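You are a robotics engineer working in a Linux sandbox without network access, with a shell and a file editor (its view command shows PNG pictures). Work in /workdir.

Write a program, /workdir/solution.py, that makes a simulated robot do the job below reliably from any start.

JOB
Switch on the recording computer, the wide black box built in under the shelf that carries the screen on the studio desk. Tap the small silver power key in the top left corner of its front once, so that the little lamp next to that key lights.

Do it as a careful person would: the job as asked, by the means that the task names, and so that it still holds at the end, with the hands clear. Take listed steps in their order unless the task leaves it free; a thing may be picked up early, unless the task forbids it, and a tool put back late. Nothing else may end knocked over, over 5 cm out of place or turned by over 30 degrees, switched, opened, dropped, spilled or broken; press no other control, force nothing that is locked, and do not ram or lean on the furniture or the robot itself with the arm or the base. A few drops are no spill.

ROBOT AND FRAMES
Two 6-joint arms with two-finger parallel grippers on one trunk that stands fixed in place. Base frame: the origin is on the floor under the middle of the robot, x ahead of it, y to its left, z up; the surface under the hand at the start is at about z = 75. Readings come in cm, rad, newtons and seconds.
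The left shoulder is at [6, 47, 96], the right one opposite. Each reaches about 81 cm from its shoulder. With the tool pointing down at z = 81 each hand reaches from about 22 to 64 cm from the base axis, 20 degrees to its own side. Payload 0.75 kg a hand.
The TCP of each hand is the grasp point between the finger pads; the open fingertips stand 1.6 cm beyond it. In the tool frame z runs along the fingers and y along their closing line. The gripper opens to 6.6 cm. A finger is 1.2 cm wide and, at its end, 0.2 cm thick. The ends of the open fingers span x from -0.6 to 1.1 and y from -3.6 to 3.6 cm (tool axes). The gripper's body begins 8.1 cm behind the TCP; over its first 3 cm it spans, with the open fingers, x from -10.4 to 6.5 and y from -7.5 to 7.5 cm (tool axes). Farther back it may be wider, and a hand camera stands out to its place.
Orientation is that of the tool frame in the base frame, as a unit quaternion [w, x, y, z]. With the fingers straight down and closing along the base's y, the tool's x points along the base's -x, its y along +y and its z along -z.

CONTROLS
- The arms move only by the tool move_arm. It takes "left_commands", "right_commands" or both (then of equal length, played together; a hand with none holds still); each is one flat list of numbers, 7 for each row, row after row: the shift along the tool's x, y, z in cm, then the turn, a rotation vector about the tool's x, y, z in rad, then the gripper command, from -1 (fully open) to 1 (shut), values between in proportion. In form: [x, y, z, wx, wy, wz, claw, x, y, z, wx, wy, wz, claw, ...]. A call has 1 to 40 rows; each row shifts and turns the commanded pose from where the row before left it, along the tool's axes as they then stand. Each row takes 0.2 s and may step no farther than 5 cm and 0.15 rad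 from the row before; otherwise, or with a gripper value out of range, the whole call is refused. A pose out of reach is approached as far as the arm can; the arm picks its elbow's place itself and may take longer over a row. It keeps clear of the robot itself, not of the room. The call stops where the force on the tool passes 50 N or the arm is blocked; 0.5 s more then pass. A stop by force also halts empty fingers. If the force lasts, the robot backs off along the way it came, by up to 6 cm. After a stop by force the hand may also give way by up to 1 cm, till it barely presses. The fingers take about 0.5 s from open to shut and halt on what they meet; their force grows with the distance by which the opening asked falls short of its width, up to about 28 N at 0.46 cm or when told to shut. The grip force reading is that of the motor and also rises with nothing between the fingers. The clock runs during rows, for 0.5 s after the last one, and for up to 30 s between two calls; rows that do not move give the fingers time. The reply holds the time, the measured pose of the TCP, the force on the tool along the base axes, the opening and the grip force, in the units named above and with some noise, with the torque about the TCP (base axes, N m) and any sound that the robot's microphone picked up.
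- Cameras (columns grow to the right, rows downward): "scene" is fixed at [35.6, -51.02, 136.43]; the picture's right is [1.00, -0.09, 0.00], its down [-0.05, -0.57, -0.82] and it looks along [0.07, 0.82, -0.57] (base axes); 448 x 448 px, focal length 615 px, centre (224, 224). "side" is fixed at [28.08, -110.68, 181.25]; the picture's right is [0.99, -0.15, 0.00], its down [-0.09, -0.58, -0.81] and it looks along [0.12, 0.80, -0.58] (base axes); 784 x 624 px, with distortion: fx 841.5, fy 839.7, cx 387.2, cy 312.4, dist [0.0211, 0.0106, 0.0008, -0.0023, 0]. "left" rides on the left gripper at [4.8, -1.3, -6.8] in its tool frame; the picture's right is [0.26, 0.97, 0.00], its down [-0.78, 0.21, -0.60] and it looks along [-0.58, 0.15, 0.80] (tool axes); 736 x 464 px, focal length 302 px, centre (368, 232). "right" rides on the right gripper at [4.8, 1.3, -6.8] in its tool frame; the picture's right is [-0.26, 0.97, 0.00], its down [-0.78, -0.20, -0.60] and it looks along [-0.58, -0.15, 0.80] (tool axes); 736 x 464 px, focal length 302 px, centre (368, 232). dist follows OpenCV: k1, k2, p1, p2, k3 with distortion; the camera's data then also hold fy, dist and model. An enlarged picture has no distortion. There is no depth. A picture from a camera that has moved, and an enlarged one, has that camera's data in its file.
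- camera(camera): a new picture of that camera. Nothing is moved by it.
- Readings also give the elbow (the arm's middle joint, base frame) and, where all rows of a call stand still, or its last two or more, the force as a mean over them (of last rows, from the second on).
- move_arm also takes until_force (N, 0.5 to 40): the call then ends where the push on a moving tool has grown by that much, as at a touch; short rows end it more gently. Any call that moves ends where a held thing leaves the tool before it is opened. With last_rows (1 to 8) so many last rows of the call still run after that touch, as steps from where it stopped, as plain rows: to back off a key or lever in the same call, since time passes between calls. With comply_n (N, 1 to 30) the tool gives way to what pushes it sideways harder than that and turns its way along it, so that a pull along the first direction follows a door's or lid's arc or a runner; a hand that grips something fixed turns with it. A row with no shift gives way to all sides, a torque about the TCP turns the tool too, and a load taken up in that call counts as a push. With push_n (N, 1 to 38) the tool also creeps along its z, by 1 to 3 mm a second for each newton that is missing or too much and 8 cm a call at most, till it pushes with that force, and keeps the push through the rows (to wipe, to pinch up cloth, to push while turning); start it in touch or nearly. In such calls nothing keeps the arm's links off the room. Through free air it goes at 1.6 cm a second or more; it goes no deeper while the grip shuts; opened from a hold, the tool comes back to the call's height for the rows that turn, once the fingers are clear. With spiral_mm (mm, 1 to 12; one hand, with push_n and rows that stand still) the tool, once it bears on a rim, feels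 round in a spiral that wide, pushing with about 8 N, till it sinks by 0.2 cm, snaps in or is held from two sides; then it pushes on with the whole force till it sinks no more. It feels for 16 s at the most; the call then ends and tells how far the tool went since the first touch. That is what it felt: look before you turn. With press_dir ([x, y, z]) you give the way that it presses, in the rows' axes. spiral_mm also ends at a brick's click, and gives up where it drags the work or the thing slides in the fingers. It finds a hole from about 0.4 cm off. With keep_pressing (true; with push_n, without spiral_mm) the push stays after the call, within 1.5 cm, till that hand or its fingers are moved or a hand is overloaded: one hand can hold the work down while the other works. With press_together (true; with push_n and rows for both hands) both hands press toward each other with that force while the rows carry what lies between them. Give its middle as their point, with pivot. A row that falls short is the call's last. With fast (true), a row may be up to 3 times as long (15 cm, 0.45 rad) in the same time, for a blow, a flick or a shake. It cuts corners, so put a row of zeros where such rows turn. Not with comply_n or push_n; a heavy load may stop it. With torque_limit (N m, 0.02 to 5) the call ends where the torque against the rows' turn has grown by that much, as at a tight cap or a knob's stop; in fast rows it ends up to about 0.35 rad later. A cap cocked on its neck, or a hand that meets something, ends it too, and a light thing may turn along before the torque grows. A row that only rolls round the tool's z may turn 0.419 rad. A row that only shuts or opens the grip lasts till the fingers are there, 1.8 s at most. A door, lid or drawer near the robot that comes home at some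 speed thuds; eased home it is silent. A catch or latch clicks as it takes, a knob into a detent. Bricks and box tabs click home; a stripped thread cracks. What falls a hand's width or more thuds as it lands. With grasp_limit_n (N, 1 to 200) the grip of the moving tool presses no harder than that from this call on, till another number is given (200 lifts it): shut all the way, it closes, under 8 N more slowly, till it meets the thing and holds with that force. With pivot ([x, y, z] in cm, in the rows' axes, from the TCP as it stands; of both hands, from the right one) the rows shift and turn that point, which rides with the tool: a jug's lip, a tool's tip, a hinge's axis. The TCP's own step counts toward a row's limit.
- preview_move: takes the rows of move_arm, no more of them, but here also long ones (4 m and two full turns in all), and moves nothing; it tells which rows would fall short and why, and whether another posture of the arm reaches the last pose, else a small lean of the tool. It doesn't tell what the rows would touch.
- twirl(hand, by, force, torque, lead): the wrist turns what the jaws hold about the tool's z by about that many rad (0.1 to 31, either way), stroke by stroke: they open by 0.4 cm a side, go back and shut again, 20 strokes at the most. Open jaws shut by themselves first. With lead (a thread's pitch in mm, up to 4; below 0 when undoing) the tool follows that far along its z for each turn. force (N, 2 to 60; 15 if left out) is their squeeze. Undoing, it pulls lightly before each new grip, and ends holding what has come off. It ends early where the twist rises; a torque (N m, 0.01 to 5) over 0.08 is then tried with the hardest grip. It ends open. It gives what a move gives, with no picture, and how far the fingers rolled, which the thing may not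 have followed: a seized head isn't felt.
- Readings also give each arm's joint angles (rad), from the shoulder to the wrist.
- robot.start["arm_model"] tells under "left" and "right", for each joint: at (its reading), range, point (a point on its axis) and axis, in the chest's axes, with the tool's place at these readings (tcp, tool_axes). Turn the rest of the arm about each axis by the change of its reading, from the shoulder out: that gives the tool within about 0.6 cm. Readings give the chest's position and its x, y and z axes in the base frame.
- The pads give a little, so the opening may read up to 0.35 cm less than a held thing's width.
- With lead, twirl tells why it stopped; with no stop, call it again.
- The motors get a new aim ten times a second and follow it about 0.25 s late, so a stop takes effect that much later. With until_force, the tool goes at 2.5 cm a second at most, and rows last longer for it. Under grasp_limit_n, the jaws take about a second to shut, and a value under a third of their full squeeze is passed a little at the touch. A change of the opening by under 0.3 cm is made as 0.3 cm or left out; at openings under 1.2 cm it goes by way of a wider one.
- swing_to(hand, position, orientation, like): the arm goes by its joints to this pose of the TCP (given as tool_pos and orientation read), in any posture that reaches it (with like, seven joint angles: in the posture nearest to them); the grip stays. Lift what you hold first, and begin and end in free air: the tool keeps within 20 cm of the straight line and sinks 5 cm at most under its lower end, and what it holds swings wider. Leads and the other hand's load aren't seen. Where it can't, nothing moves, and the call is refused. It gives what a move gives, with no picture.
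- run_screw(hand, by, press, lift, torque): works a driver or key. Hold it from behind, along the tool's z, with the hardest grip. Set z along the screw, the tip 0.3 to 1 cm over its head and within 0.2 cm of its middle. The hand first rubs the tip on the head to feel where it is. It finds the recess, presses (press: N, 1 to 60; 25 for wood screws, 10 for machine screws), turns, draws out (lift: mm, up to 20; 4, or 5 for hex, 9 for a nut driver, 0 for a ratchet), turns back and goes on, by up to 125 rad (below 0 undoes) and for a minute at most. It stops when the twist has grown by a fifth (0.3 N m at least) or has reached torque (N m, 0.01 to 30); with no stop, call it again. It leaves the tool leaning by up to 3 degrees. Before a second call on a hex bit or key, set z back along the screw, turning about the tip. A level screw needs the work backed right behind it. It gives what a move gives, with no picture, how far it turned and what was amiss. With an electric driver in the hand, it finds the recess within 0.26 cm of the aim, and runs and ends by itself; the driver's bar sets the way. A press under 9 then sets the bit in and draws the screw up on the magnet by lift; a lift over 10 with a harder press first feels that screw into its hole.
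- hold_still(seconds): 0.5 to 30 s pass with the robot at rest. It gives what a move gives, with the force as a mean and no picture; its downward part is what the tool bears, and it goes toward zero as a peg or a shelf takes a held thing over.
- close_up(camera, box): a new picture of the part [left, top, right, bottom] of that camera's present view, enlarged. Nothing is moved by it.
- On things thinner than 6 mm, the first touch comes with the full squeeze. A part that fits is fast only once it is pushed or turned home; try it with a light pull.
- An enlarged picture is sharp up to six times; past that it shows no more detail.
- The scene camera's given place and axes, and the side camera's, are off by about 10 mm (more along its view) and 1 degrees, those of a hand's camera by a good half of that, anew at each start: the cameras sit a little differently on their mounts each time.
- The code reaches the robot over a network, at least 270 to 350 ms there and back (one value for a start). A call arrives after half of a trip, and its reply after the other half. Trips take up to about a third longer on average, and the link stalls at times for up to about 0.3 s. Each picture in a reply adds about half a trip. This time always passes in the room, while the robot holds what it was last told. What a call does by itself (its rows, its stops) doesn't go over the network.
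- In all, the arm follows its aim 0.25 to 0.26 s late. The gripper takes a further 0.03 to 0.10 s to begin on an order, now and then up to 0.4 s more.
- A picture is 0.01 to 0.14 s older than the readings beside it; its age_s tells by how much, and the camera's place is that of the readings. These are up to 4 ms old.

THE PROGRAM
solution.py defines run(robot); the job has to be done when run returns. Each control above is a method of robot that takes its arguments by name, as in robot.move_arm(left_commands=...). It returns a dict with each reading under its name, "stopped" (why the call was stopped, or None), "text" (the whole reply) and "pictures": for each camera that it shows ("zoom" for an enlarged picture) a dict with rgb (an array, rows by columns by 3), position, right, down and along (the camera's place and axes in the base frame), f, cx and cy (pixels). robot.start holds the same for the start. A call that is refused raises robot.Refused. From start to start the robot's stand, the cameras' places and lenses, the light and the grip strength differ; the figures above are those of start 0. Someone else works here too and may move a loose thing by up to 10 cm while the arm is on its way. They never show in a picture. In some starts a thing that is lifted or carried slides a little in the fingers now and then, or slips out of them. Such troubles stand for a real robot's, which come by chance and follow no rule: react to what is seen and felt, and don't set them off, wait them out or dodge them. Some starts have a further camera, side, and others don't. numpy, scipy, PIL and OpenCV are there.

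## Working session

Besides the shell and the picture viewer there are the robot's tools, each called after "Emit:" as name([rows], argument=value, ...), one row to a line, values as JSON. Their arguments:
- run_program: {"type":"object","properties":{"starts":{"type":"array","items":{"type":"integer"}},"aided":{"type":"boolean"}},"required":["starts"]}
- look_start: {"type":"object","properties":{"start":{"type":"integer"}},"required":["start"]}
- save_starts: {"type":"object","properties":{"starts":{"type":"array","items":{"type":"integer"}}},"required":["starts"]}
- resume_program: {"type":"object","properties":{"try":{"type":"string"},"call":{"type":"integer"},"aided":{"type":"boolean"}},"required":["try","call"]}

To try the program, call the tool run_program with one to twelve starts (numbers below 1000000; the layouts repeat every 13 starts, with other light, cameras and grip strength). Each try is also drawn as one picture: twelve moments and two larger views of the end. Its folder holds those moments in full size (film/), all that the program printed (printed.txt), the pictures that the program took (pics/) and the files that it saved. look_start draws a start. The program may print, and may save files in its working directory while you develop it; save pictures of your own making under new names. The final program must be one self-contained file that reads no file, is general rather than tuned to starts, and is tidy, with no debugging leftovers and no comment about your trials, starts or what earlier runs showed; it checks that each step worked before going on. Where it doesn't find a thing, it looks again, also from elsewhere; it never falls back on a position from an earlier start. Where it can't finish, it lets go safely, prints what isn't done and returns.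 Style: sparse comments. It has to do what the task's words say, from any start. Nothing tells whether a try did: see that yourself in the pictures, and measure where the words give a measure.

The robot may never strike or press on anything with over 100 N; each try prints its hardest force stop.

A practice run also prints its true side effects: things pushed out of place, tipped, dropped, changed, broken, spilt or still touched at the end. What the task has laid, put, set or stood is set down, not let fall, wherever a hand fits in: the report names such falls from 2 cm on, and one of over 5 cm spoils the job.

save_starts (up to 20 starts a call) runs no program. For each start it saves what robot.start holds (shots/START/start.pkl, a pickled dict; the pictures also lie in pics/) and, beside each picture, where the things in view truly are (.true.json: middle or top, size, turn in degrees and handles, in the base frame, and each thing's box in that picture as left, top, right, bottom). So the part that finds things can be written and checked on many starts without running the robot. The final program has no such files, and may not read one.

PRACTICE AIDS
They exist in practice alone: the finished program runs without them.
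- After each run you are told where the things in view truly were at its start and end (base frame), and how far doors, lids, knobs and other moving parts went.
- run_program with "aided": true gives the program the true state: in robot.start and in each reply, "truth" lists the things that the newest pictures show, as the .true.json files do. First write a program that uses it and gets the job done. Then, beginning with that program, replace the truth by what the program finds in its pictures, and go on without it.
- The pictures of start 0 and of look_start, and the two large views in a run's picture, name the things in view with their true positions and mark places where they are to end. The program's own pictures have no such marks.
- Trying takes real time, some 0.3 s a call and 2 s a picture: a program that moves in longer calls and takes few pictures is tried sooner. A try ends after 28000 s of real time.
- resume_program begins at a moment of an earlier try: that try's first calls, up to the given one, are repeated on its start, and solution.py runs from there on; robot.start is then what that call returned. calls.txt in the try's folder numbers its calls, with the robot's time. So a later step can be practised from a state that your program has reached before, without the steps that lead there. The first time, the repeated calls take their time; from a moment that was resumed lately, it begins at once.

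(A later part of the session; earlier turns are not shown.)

View /workdir/pics/m_scene.png

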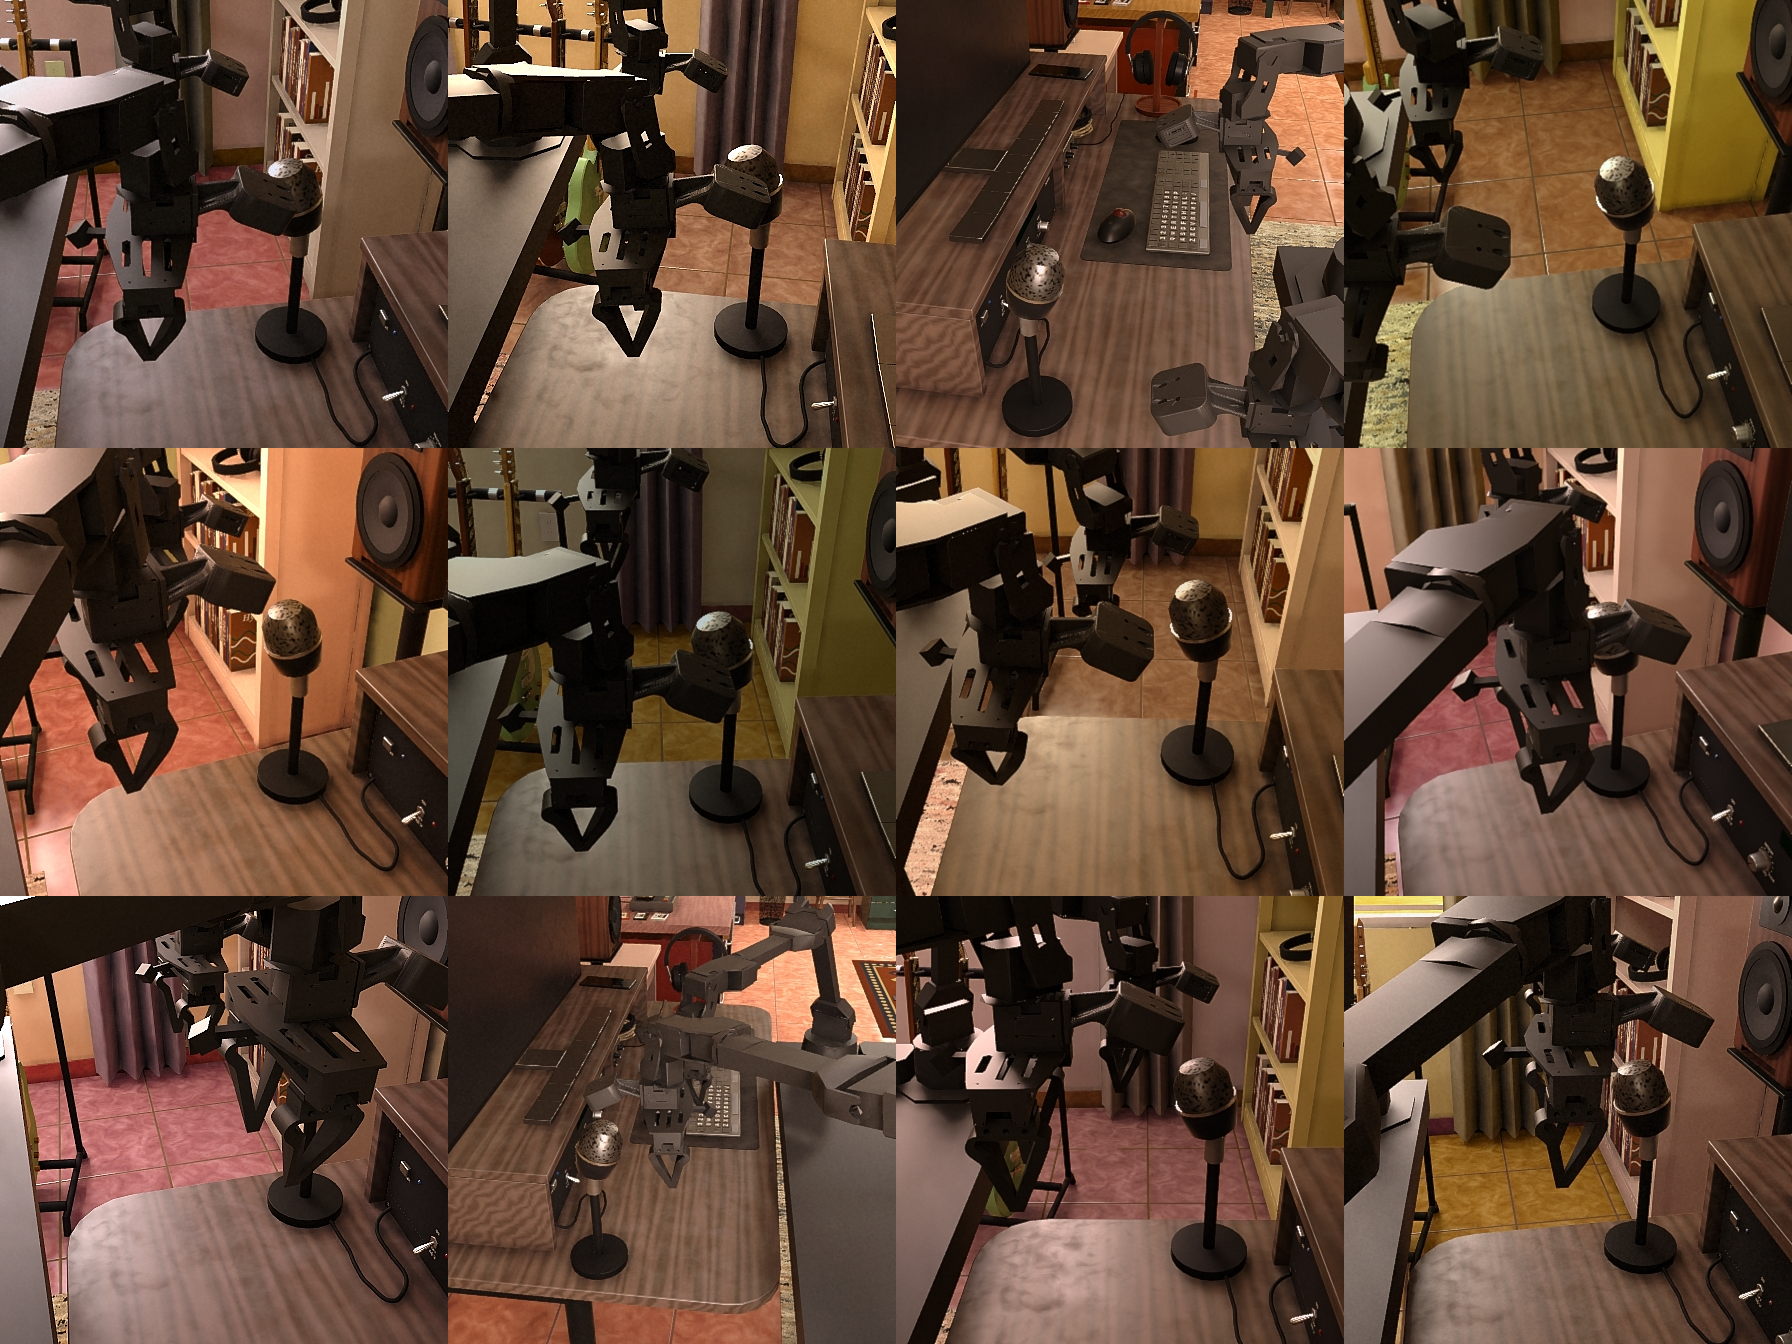

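View /workdir/pics/m_left.png

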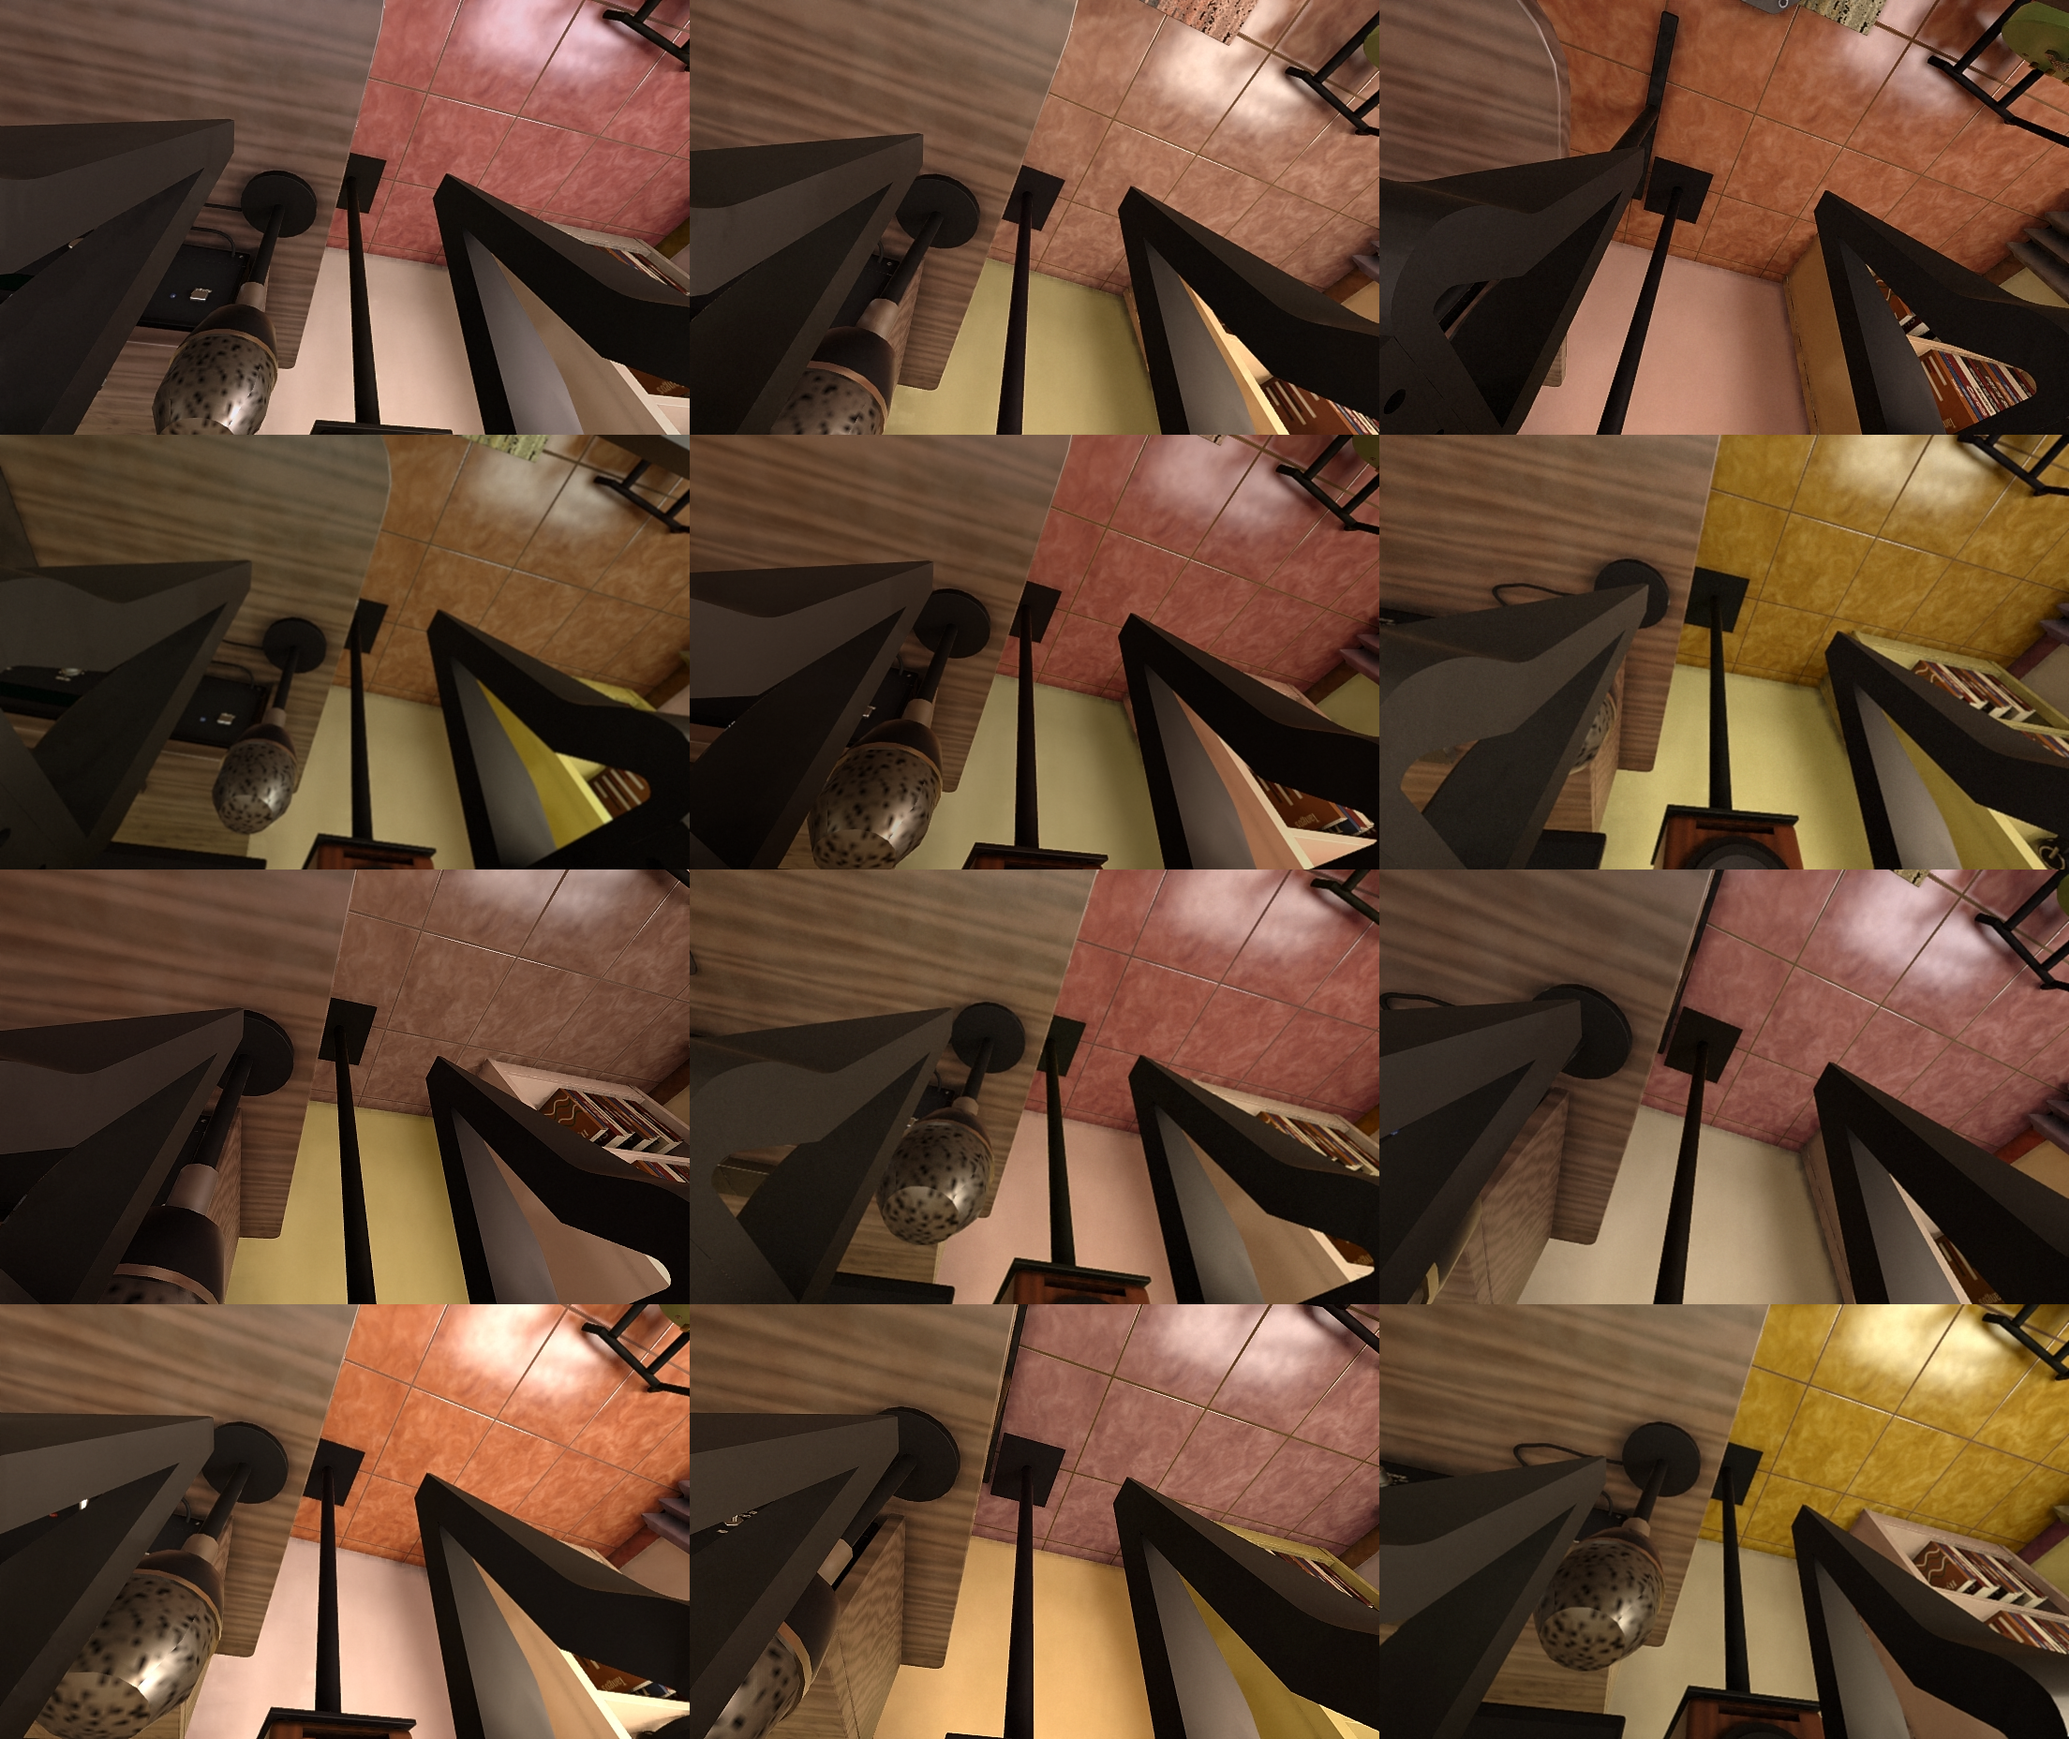

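View /workdir/pics/m_right.png

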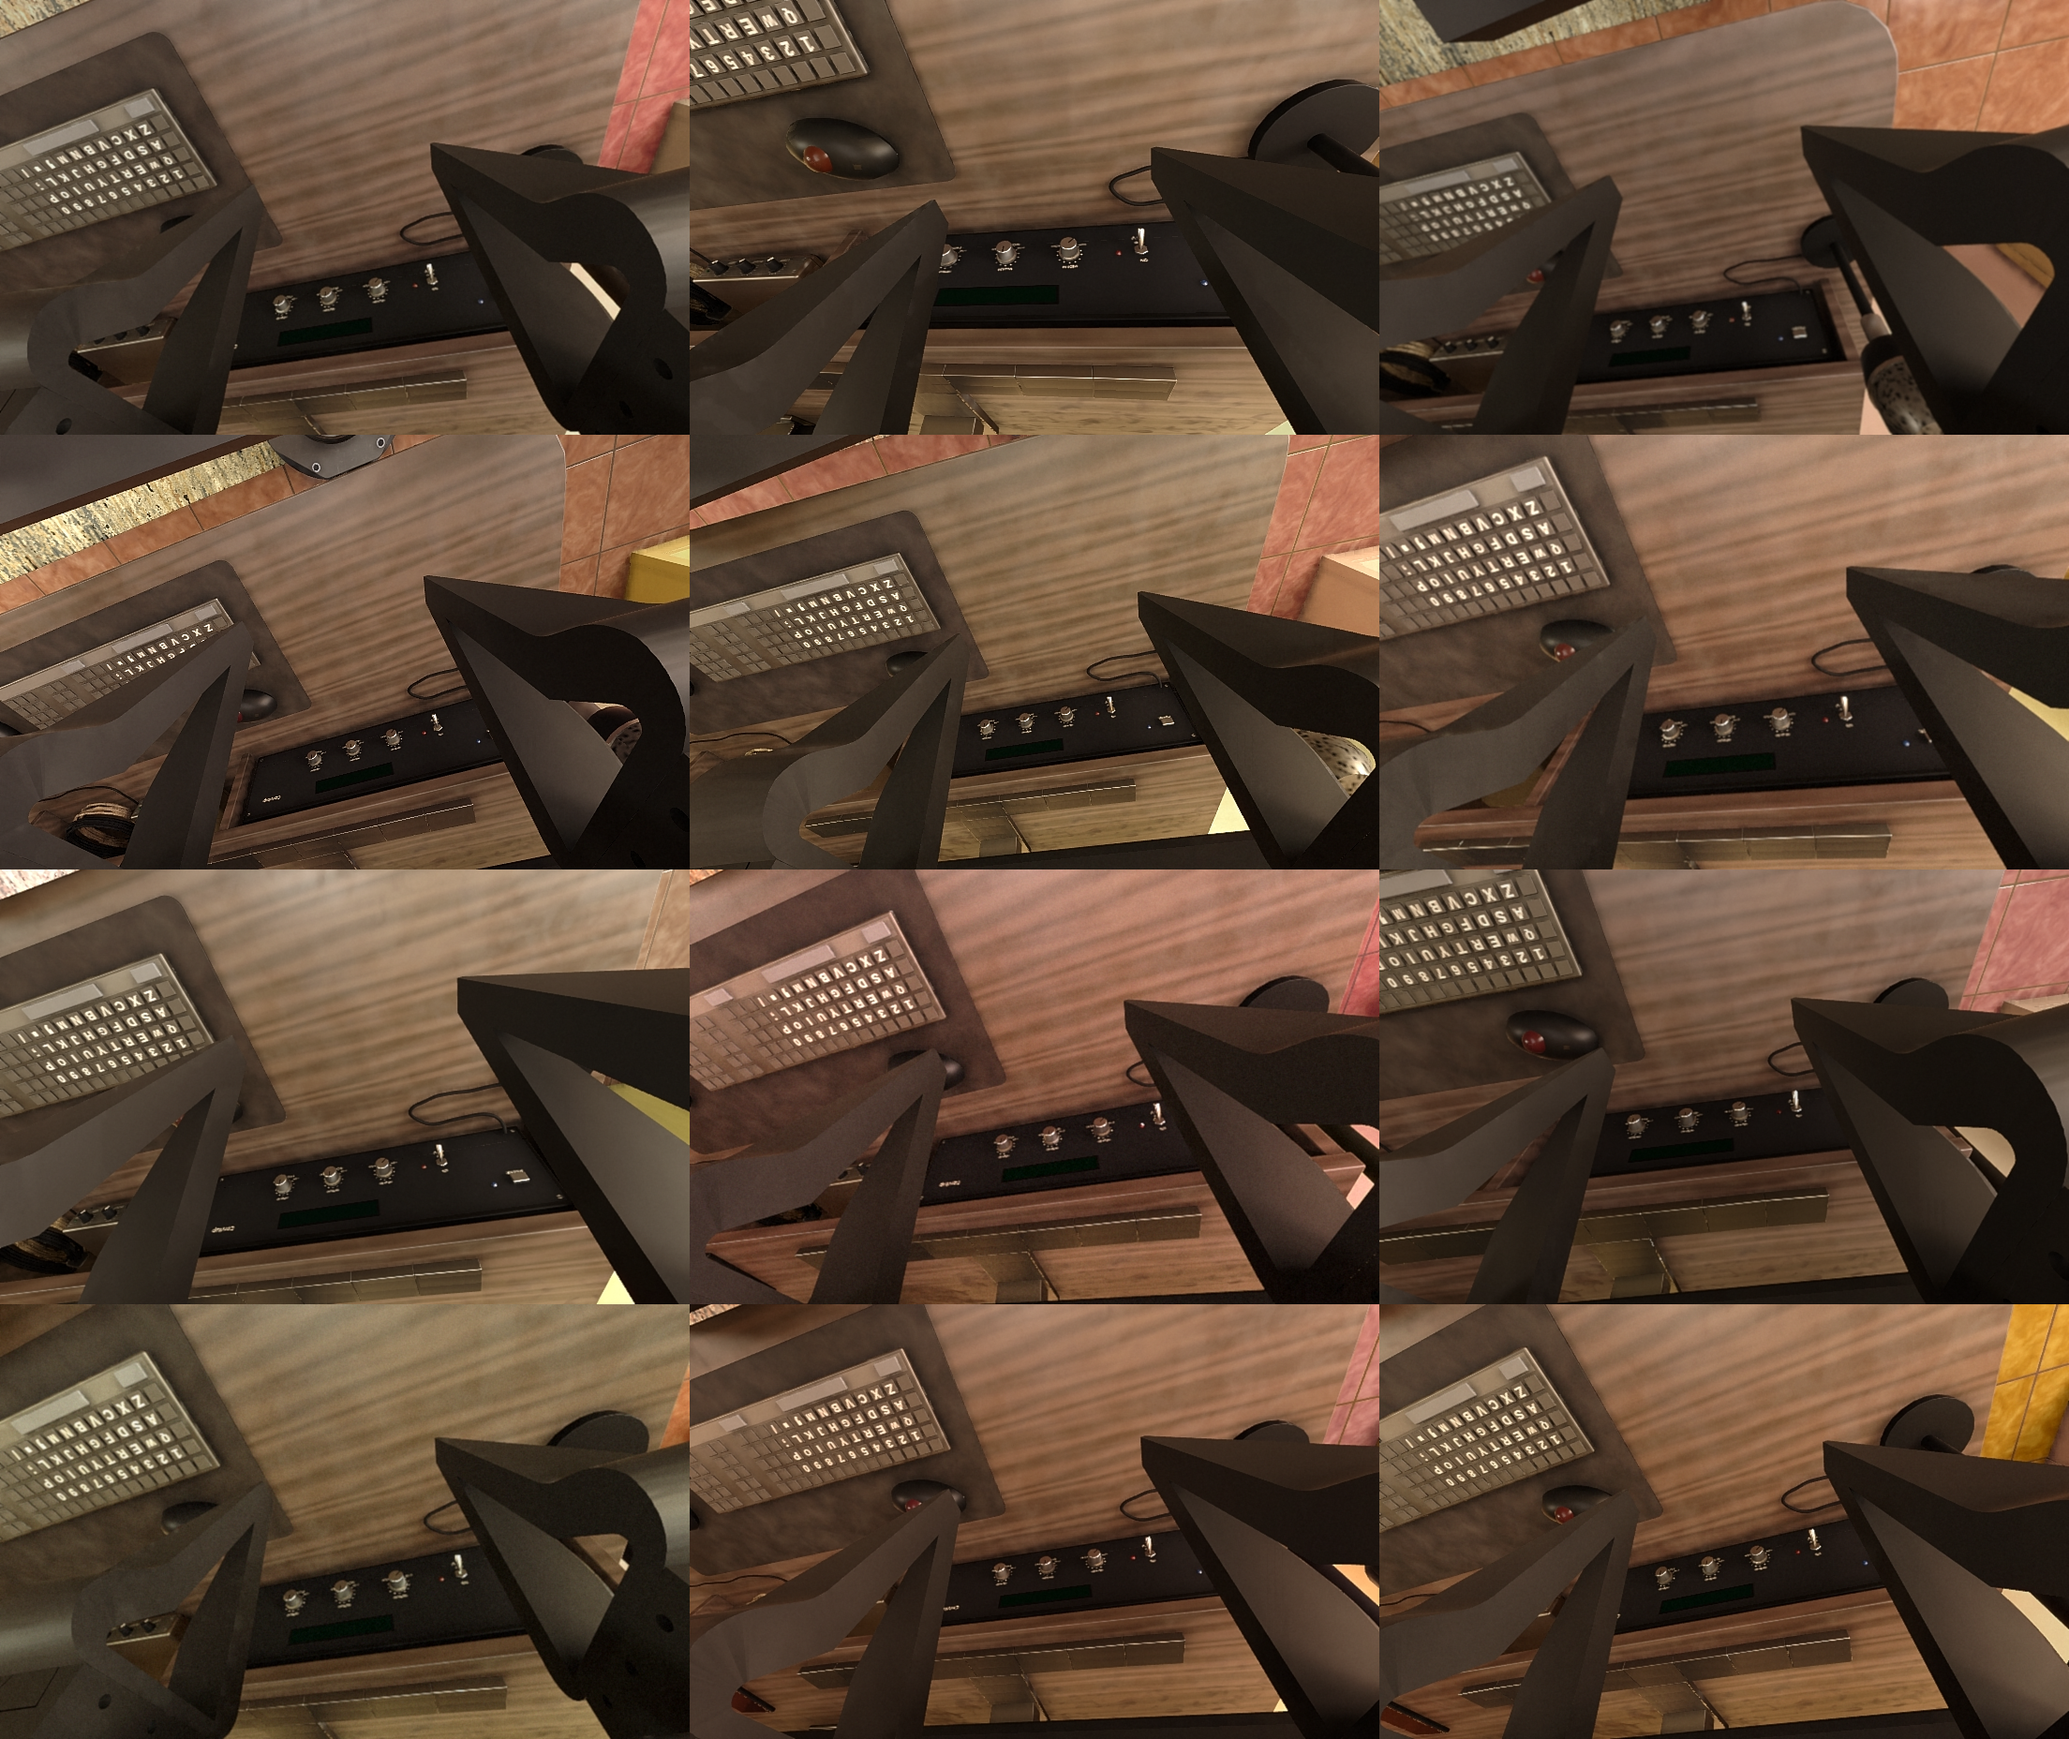

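```bash
cd /workdir; ls shots/2/pics; python3 -c "
import pickle,numpy as np,cv2
ims=[pickle.load(open(f'shots/{i}/start.pkl','rb'))['pictures']['side']['rgb'] for i in [0,2,3,9,15,17]]
print([i.shape for i in ims])
ims=[cv2.resize(i,(784,624)) for i in ims]
M=np.vstack([np.hstack(ims[j:j+3]) for j in range(0,6,3)])
cv2.imwrite(f'pics/m_side.png',M[:,:,::-1])
"
```

```text
000_left.json
000_left.png
000_left.true.json
000_right.json
000_right.png
000_right.true.json
000_scene.json
000_scene.png
000_scene.true.json
000_side.json
000_side.png
000_side.true.json
[(624, 784, 3), (624, 784, 3), (624, 784, 3), (624, 784, 3), (624, 784, 3), (624, 784, 3)]
```

View /workdir/pics/m_side.png

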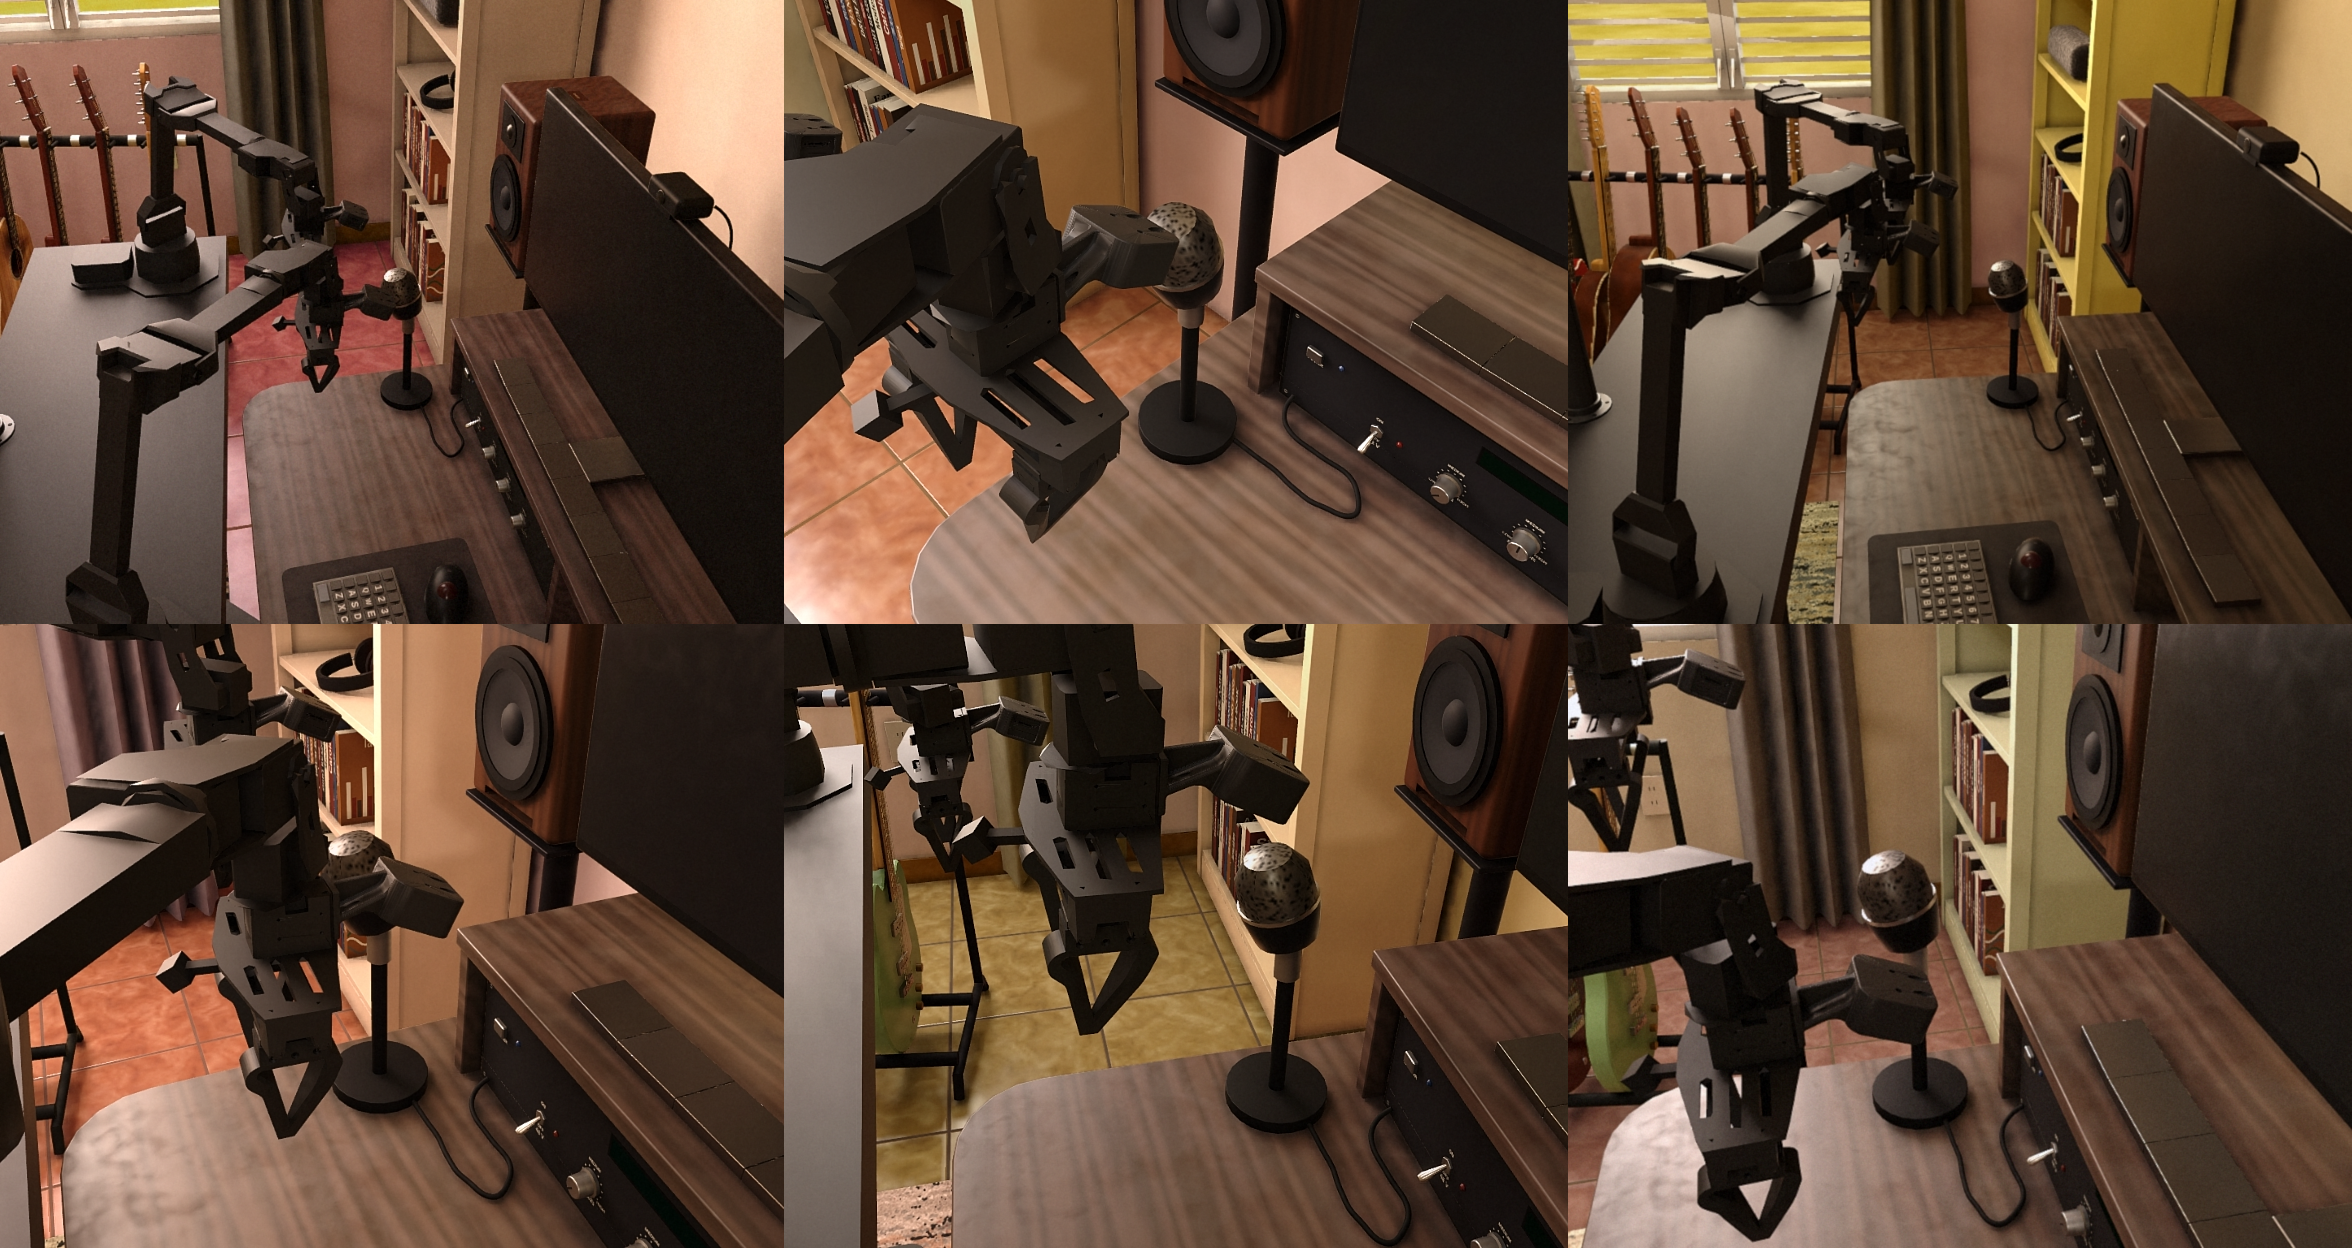

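```bash
cd /workdir; python3 -c "
import pickle,numpy as np,cv2
from scipy.spatial.transform import Rotation as Ro
np.set_printoptions(precision=2,suppress=True,linewidth=200)
for i in range(20):
    s=pickle.load(open(f'shots/{i}/start.pkl','rb'))
    h='right';q=s[h+'_orientation'];R=Ro.from_quat(q[1:]+q[:1]).as_matrix();p=s['pictures'][h]
    print(i,R.T@(p['position']-s[h+'_tool_pos']),R.T@p['along'],R.T@p['right'],p['f'],p['rgb'].shape,p.get('dist'),q,s['right_width'])
s=pickle.load(open('shots/2/start.pkl','rb'))
a=s['pictures']['side']['rgb'][240:480,440:700]
s=pickle.load(open('shots/6/start.pkl','rb'))
b=s['pictures']['right']['rgb'][180:420,400:660][::-1,::-1]
cv2.imwrite('pics/z.png',cv2.resize(np.hstack([a,b]),None,fx=3,fy=3,interpolation=cv2.INTER_CUBIC)[:,:,::-1])
"
```

```text
0 [ 4.67  1.24 -6.71] [-0.58 -0.15  0.8 ] [-0.25  0.97 -0.  ] 302.5 (464, 736, 3) None [-0.005, 0.0, 1.0, -0.005] 6.6
1 [ 4.67  1.23 -6.74] [-0.58 -0.15  0.8 ] [-0.26  0.97 -0.  ] 302.5 (464, 736, 3) None [-0.007, 0.0, 1.0, -0.005] 6.61
2 [ 4.7   1.25 -6.75] [-0.58 -0.15  0.8 ] [-0.26  0.97 -0.  ] 302.5 (464, 736, 3) None [-0.003, -0.001, 1.0, -0.001] 6.59
3 [ 4.68  1.27 -6.74] [-0.58 -0.15  0.8 ] [-0.26  0.97 -0.  ] 302.5 (464, 736, 3) None [-0.003, -0.001, 1.0, -0.006] 6.61
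4 [ 4.68  1.25 -6.71] [-0.58 -0.15  0.8 ] [-0.26  0.97 -0.  ] 302.5 (464, 736, 3) None [-0.004, 0.0, 1.0, -0.005] 6.6
5 [ 4.66  1.28 -6.74] [-0.57 -0.15  0.8 ] [-0.26  0.97  0.  ] 302.5 (464, 736, 3) None [-0.003, -0.001, 1.0, -0.006] 6.6
6 [ 4.66  1.24 -6.74] [-0.58 -0.15  0.8 ] [-0.26  0.97  0.  ] 302.5 (464, 736, 3) None [-0.004, -0.001, 1.0, -0.006] 6.59
7 [ 4.66  1.23 -6.74] [-0.58 -0.15  0.8 ] [-0.25  0.97  0.  ] 302.5 (464, 736, 3) None [-0.005, 0.0, 1.0, -0.005] 6.6
8 [ 4.67  1.27 -6.75] [-0.58 -0.15  0.8 ] [-0.26  0.97 -0.  ] 302.5 (464, 736, 3) None [-0.005, -0.001, 1.0, -0.005] 6.61
9 [ 4.47  1.18 -6.49] [-0.58 -0.15  0.8 ] [-0.26  0.97  0.  ] 302.5 (464, 736, 3) None [-0.004, 0.0, 1.0, -0.005] 6.6
10 [ 4.67  1.24 -6.73] [-0.58 -0.15  0.8 ] [-0.26  0.97 -0.  ] 302.5 (464, 736, 3) None [-0.003, 0.0, 1.0, -0.004] 6.59
11 [ 4.68  1.26 -6.74] [-0.58 -0.15  0.8 ] [-0.26  0.97  0.  ] 302.5 (464, 736, 3) None [-0.004, -0.001, 1.0, -0.006] 6.59
12 [ 4.56  1.2  -6.59] [-0.58 -0.15  0.8 ] [-0.25  0.97 -0.  ] 302.5 (464, 736, 3) None [-0.005, 0.001, 1.0, -0.003] 6.61
13 [ 4.69  1.26 -6.76] [-0.58 -0.15  0.8 ] [-0.26  0.97  0.  ] 302.5 (464, 736, 3) None [-0.004, -0.001, 1.0, -0.005] 6.6
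14 [ 4.68  1.23 -6.74] [-0.58 -0.15  0.8 ] [-0.26  0.97  0.  ] 302.5 (464, 736, 3) None [-0.005, -0.001, 1.0, -0.005] 6.59
15 [ 4.64  1.26 -6.76] [-0.58 -0.15  0.8 ] [-0.26  0.97  0.  ] 302.5 (464, 736, 3) None [-0.004, -0.001, 1.0, -0.001] 6.6
16 [ 4.66  1.26 -6.75] [-0.58 -0.15  0.8 ] [-0.26  0.97  0.  ] 302.5 (464, 736, 3) None [-0.004, -0.001, 1.0, -0.006] 6.59
17 [ 4.65  1.23 -6.77] [-0.58 -0.15  0.8 ] [-0.26  0.97  0.  ] 302.5 (464, 736, 3) None [-0.004, 0.0, 1.0, -0.003] 6.61
18 [ 4.66  1.25 -6.73] [-0.58 -0.15  0.8 ] [-0.26  0.97 -0.  ] 302.5 (464, 736, 3) None [-0.004, 0.0, 1.0, -0.006] 6.61
19 [ 4.64  1.26 -6.76] [-0.58 -0.15  0.8 ] [-0.26  0.97  0.  ] 302.5 (464, 736, 3) None [-0.004, -0.001, 1.0, -0.006] 6.6
```

View /workdir/pics/z.png

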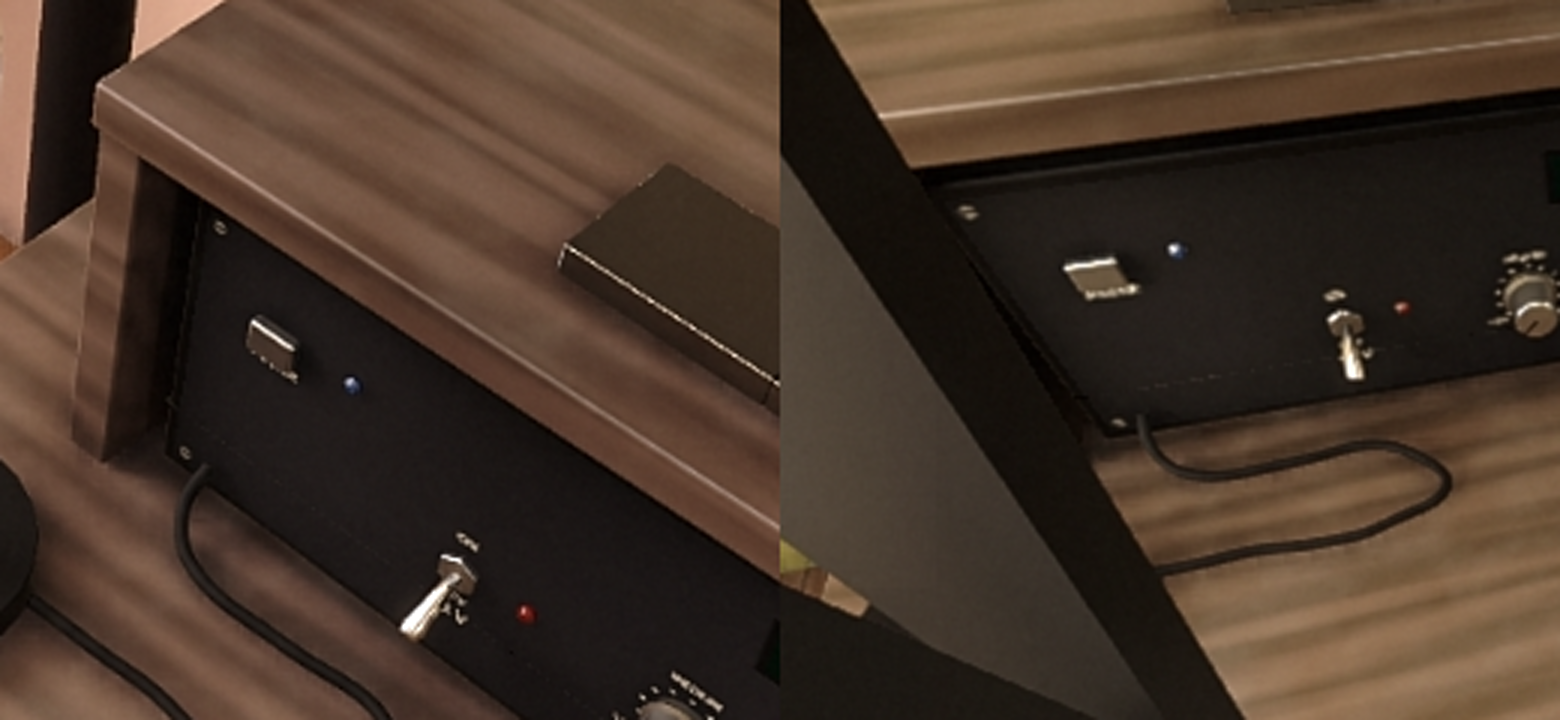

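```bash
cd /workdir; cat > solution.py <<'E'
import pickle
import numpy as np
from scipy.spatial.transform import Rotation as Ro
np.set_printoptions(precision=2, suppress=True, linewidth=200)
LOG=[]
def pose(r):
    q=r['right_orientation']; return np.array(r['right_tool_pos'],float), Ro.from_quat(list(q[1:])+[q[0]]).as_matrix()
def att(yaw,pitch):
    y,p=np.radians([yaw,pitch])
    z=np.array([np.cos(y)*np.cos(p),np.sin(y)*np.cos(p),-np.sin(p)]); yy=np.array([-np.sin(y),np.cos(y),0])
    return np.column_stack([np.cross(yy,z),yy,z])
def rows(p0,R0,p1,R1,g,step=2.5,turn=0.1):
    w=Ro.from_matrix(R0.T@R1).as_rotvec(); n=int(max(1,np.ceil(np.linalg.norm(p1-p0)/step),np.ceil(np.linalg.norm(w)/turn)))
    out=[];R=R0
    for i in range(n):
        out+=list(R.T@(p1-p0)/n)+list(w/n)+[g]; R=R@Ro.from_rotvec(w/n).as_matrix()
    return [float(v) for v in out]
def run(robot):
    def log(tag,r):
        LOG.append((tag,r))
        if 'right_tool_pos' in r:
            print(tag,r['clock'],r['right_tool_pos'],r['right_orientation'],'F',r['right_contact_force'],r['right_width'],r['stopped'],list(r['pictures']),r.get('right_joint angles'))
        else: print(tag,list(r),r['text'])
        return r
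    r=log('start',robot.start)
    T={t['name']:t for t in (r['truth'] if isinstance(r['truth'],list) else r['truth']['things'])}
    b=T['recording computer power button']; key=np.array(b['handles'][0]); n=np.array(b['axis']); n=n/np.linalg.norm(n)
    yaw=np.degrees(np.arctan2(n[1],n[0]))
    try:
        log('cam',robot.camera(camera='right'))
        for g in (0,1,1):
            r=log('grip',robot.move_arm(right_commands=[0,0,0,0,0,0,g])); 
            log('cam',robot.camera(camera='right'))
        print(r['text'])
        R1=att(yaw+30,20); tip=np.array([-0.3,0,1.6])
        for d,R in ((22,att(yaw+15,55)),(14,att(yaw+25,35)),(10,R1),(5,R1),(2,R1)):
            p,R0=pose(r); p1=key-R@tip-d*R1[:,2]
            c=rows(p,R0,p1,R,1)
            print(robot.preview_move(right_commands=c)['text'])
            r=log(f'go{d}',robot.move_arm(right_commands=c)); p,R0=pose(r)
            print('   err',p-p1,np.degrees(Ro.from_matrix(R0@R.T).as_rotvec()))
            r=log('still',robot.move_arm(right_commands=[0,0,0,0,0,0,1]*2))
            log('cam',robot.camera(camera='right'))
        log('zoom',robot.close_up(camera='right',box=[230,70,430,230]))
        log('side',robot.camera(camera='scene'))
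        p,R0=pose(r)
        c=rows(p,R0,p+3.0*n,R0,1,step=0.2)+rows(p,R0,p-3*n,R0,1,step=1.6)
        r=log('press',robot.move_arm(right_commands=c,until_force=8,last_rows=2)); print(r['text'])
        log('cam',robot.camera(camera='right'))
        log('zoom',robot.close_up(camera='right',box=[230,70,430,230]))
        p,R0=pose(r)
        r=log('back',robot.move_arm(right_commands=rows(p,R0,p-10*R0[:,2],R0,1)))
        log('cam',robot.camera(camera='right'))
    finally:
        pickle.dump(LOG,open('log.pkl','wb'))
E
```

```text
(no output)
```

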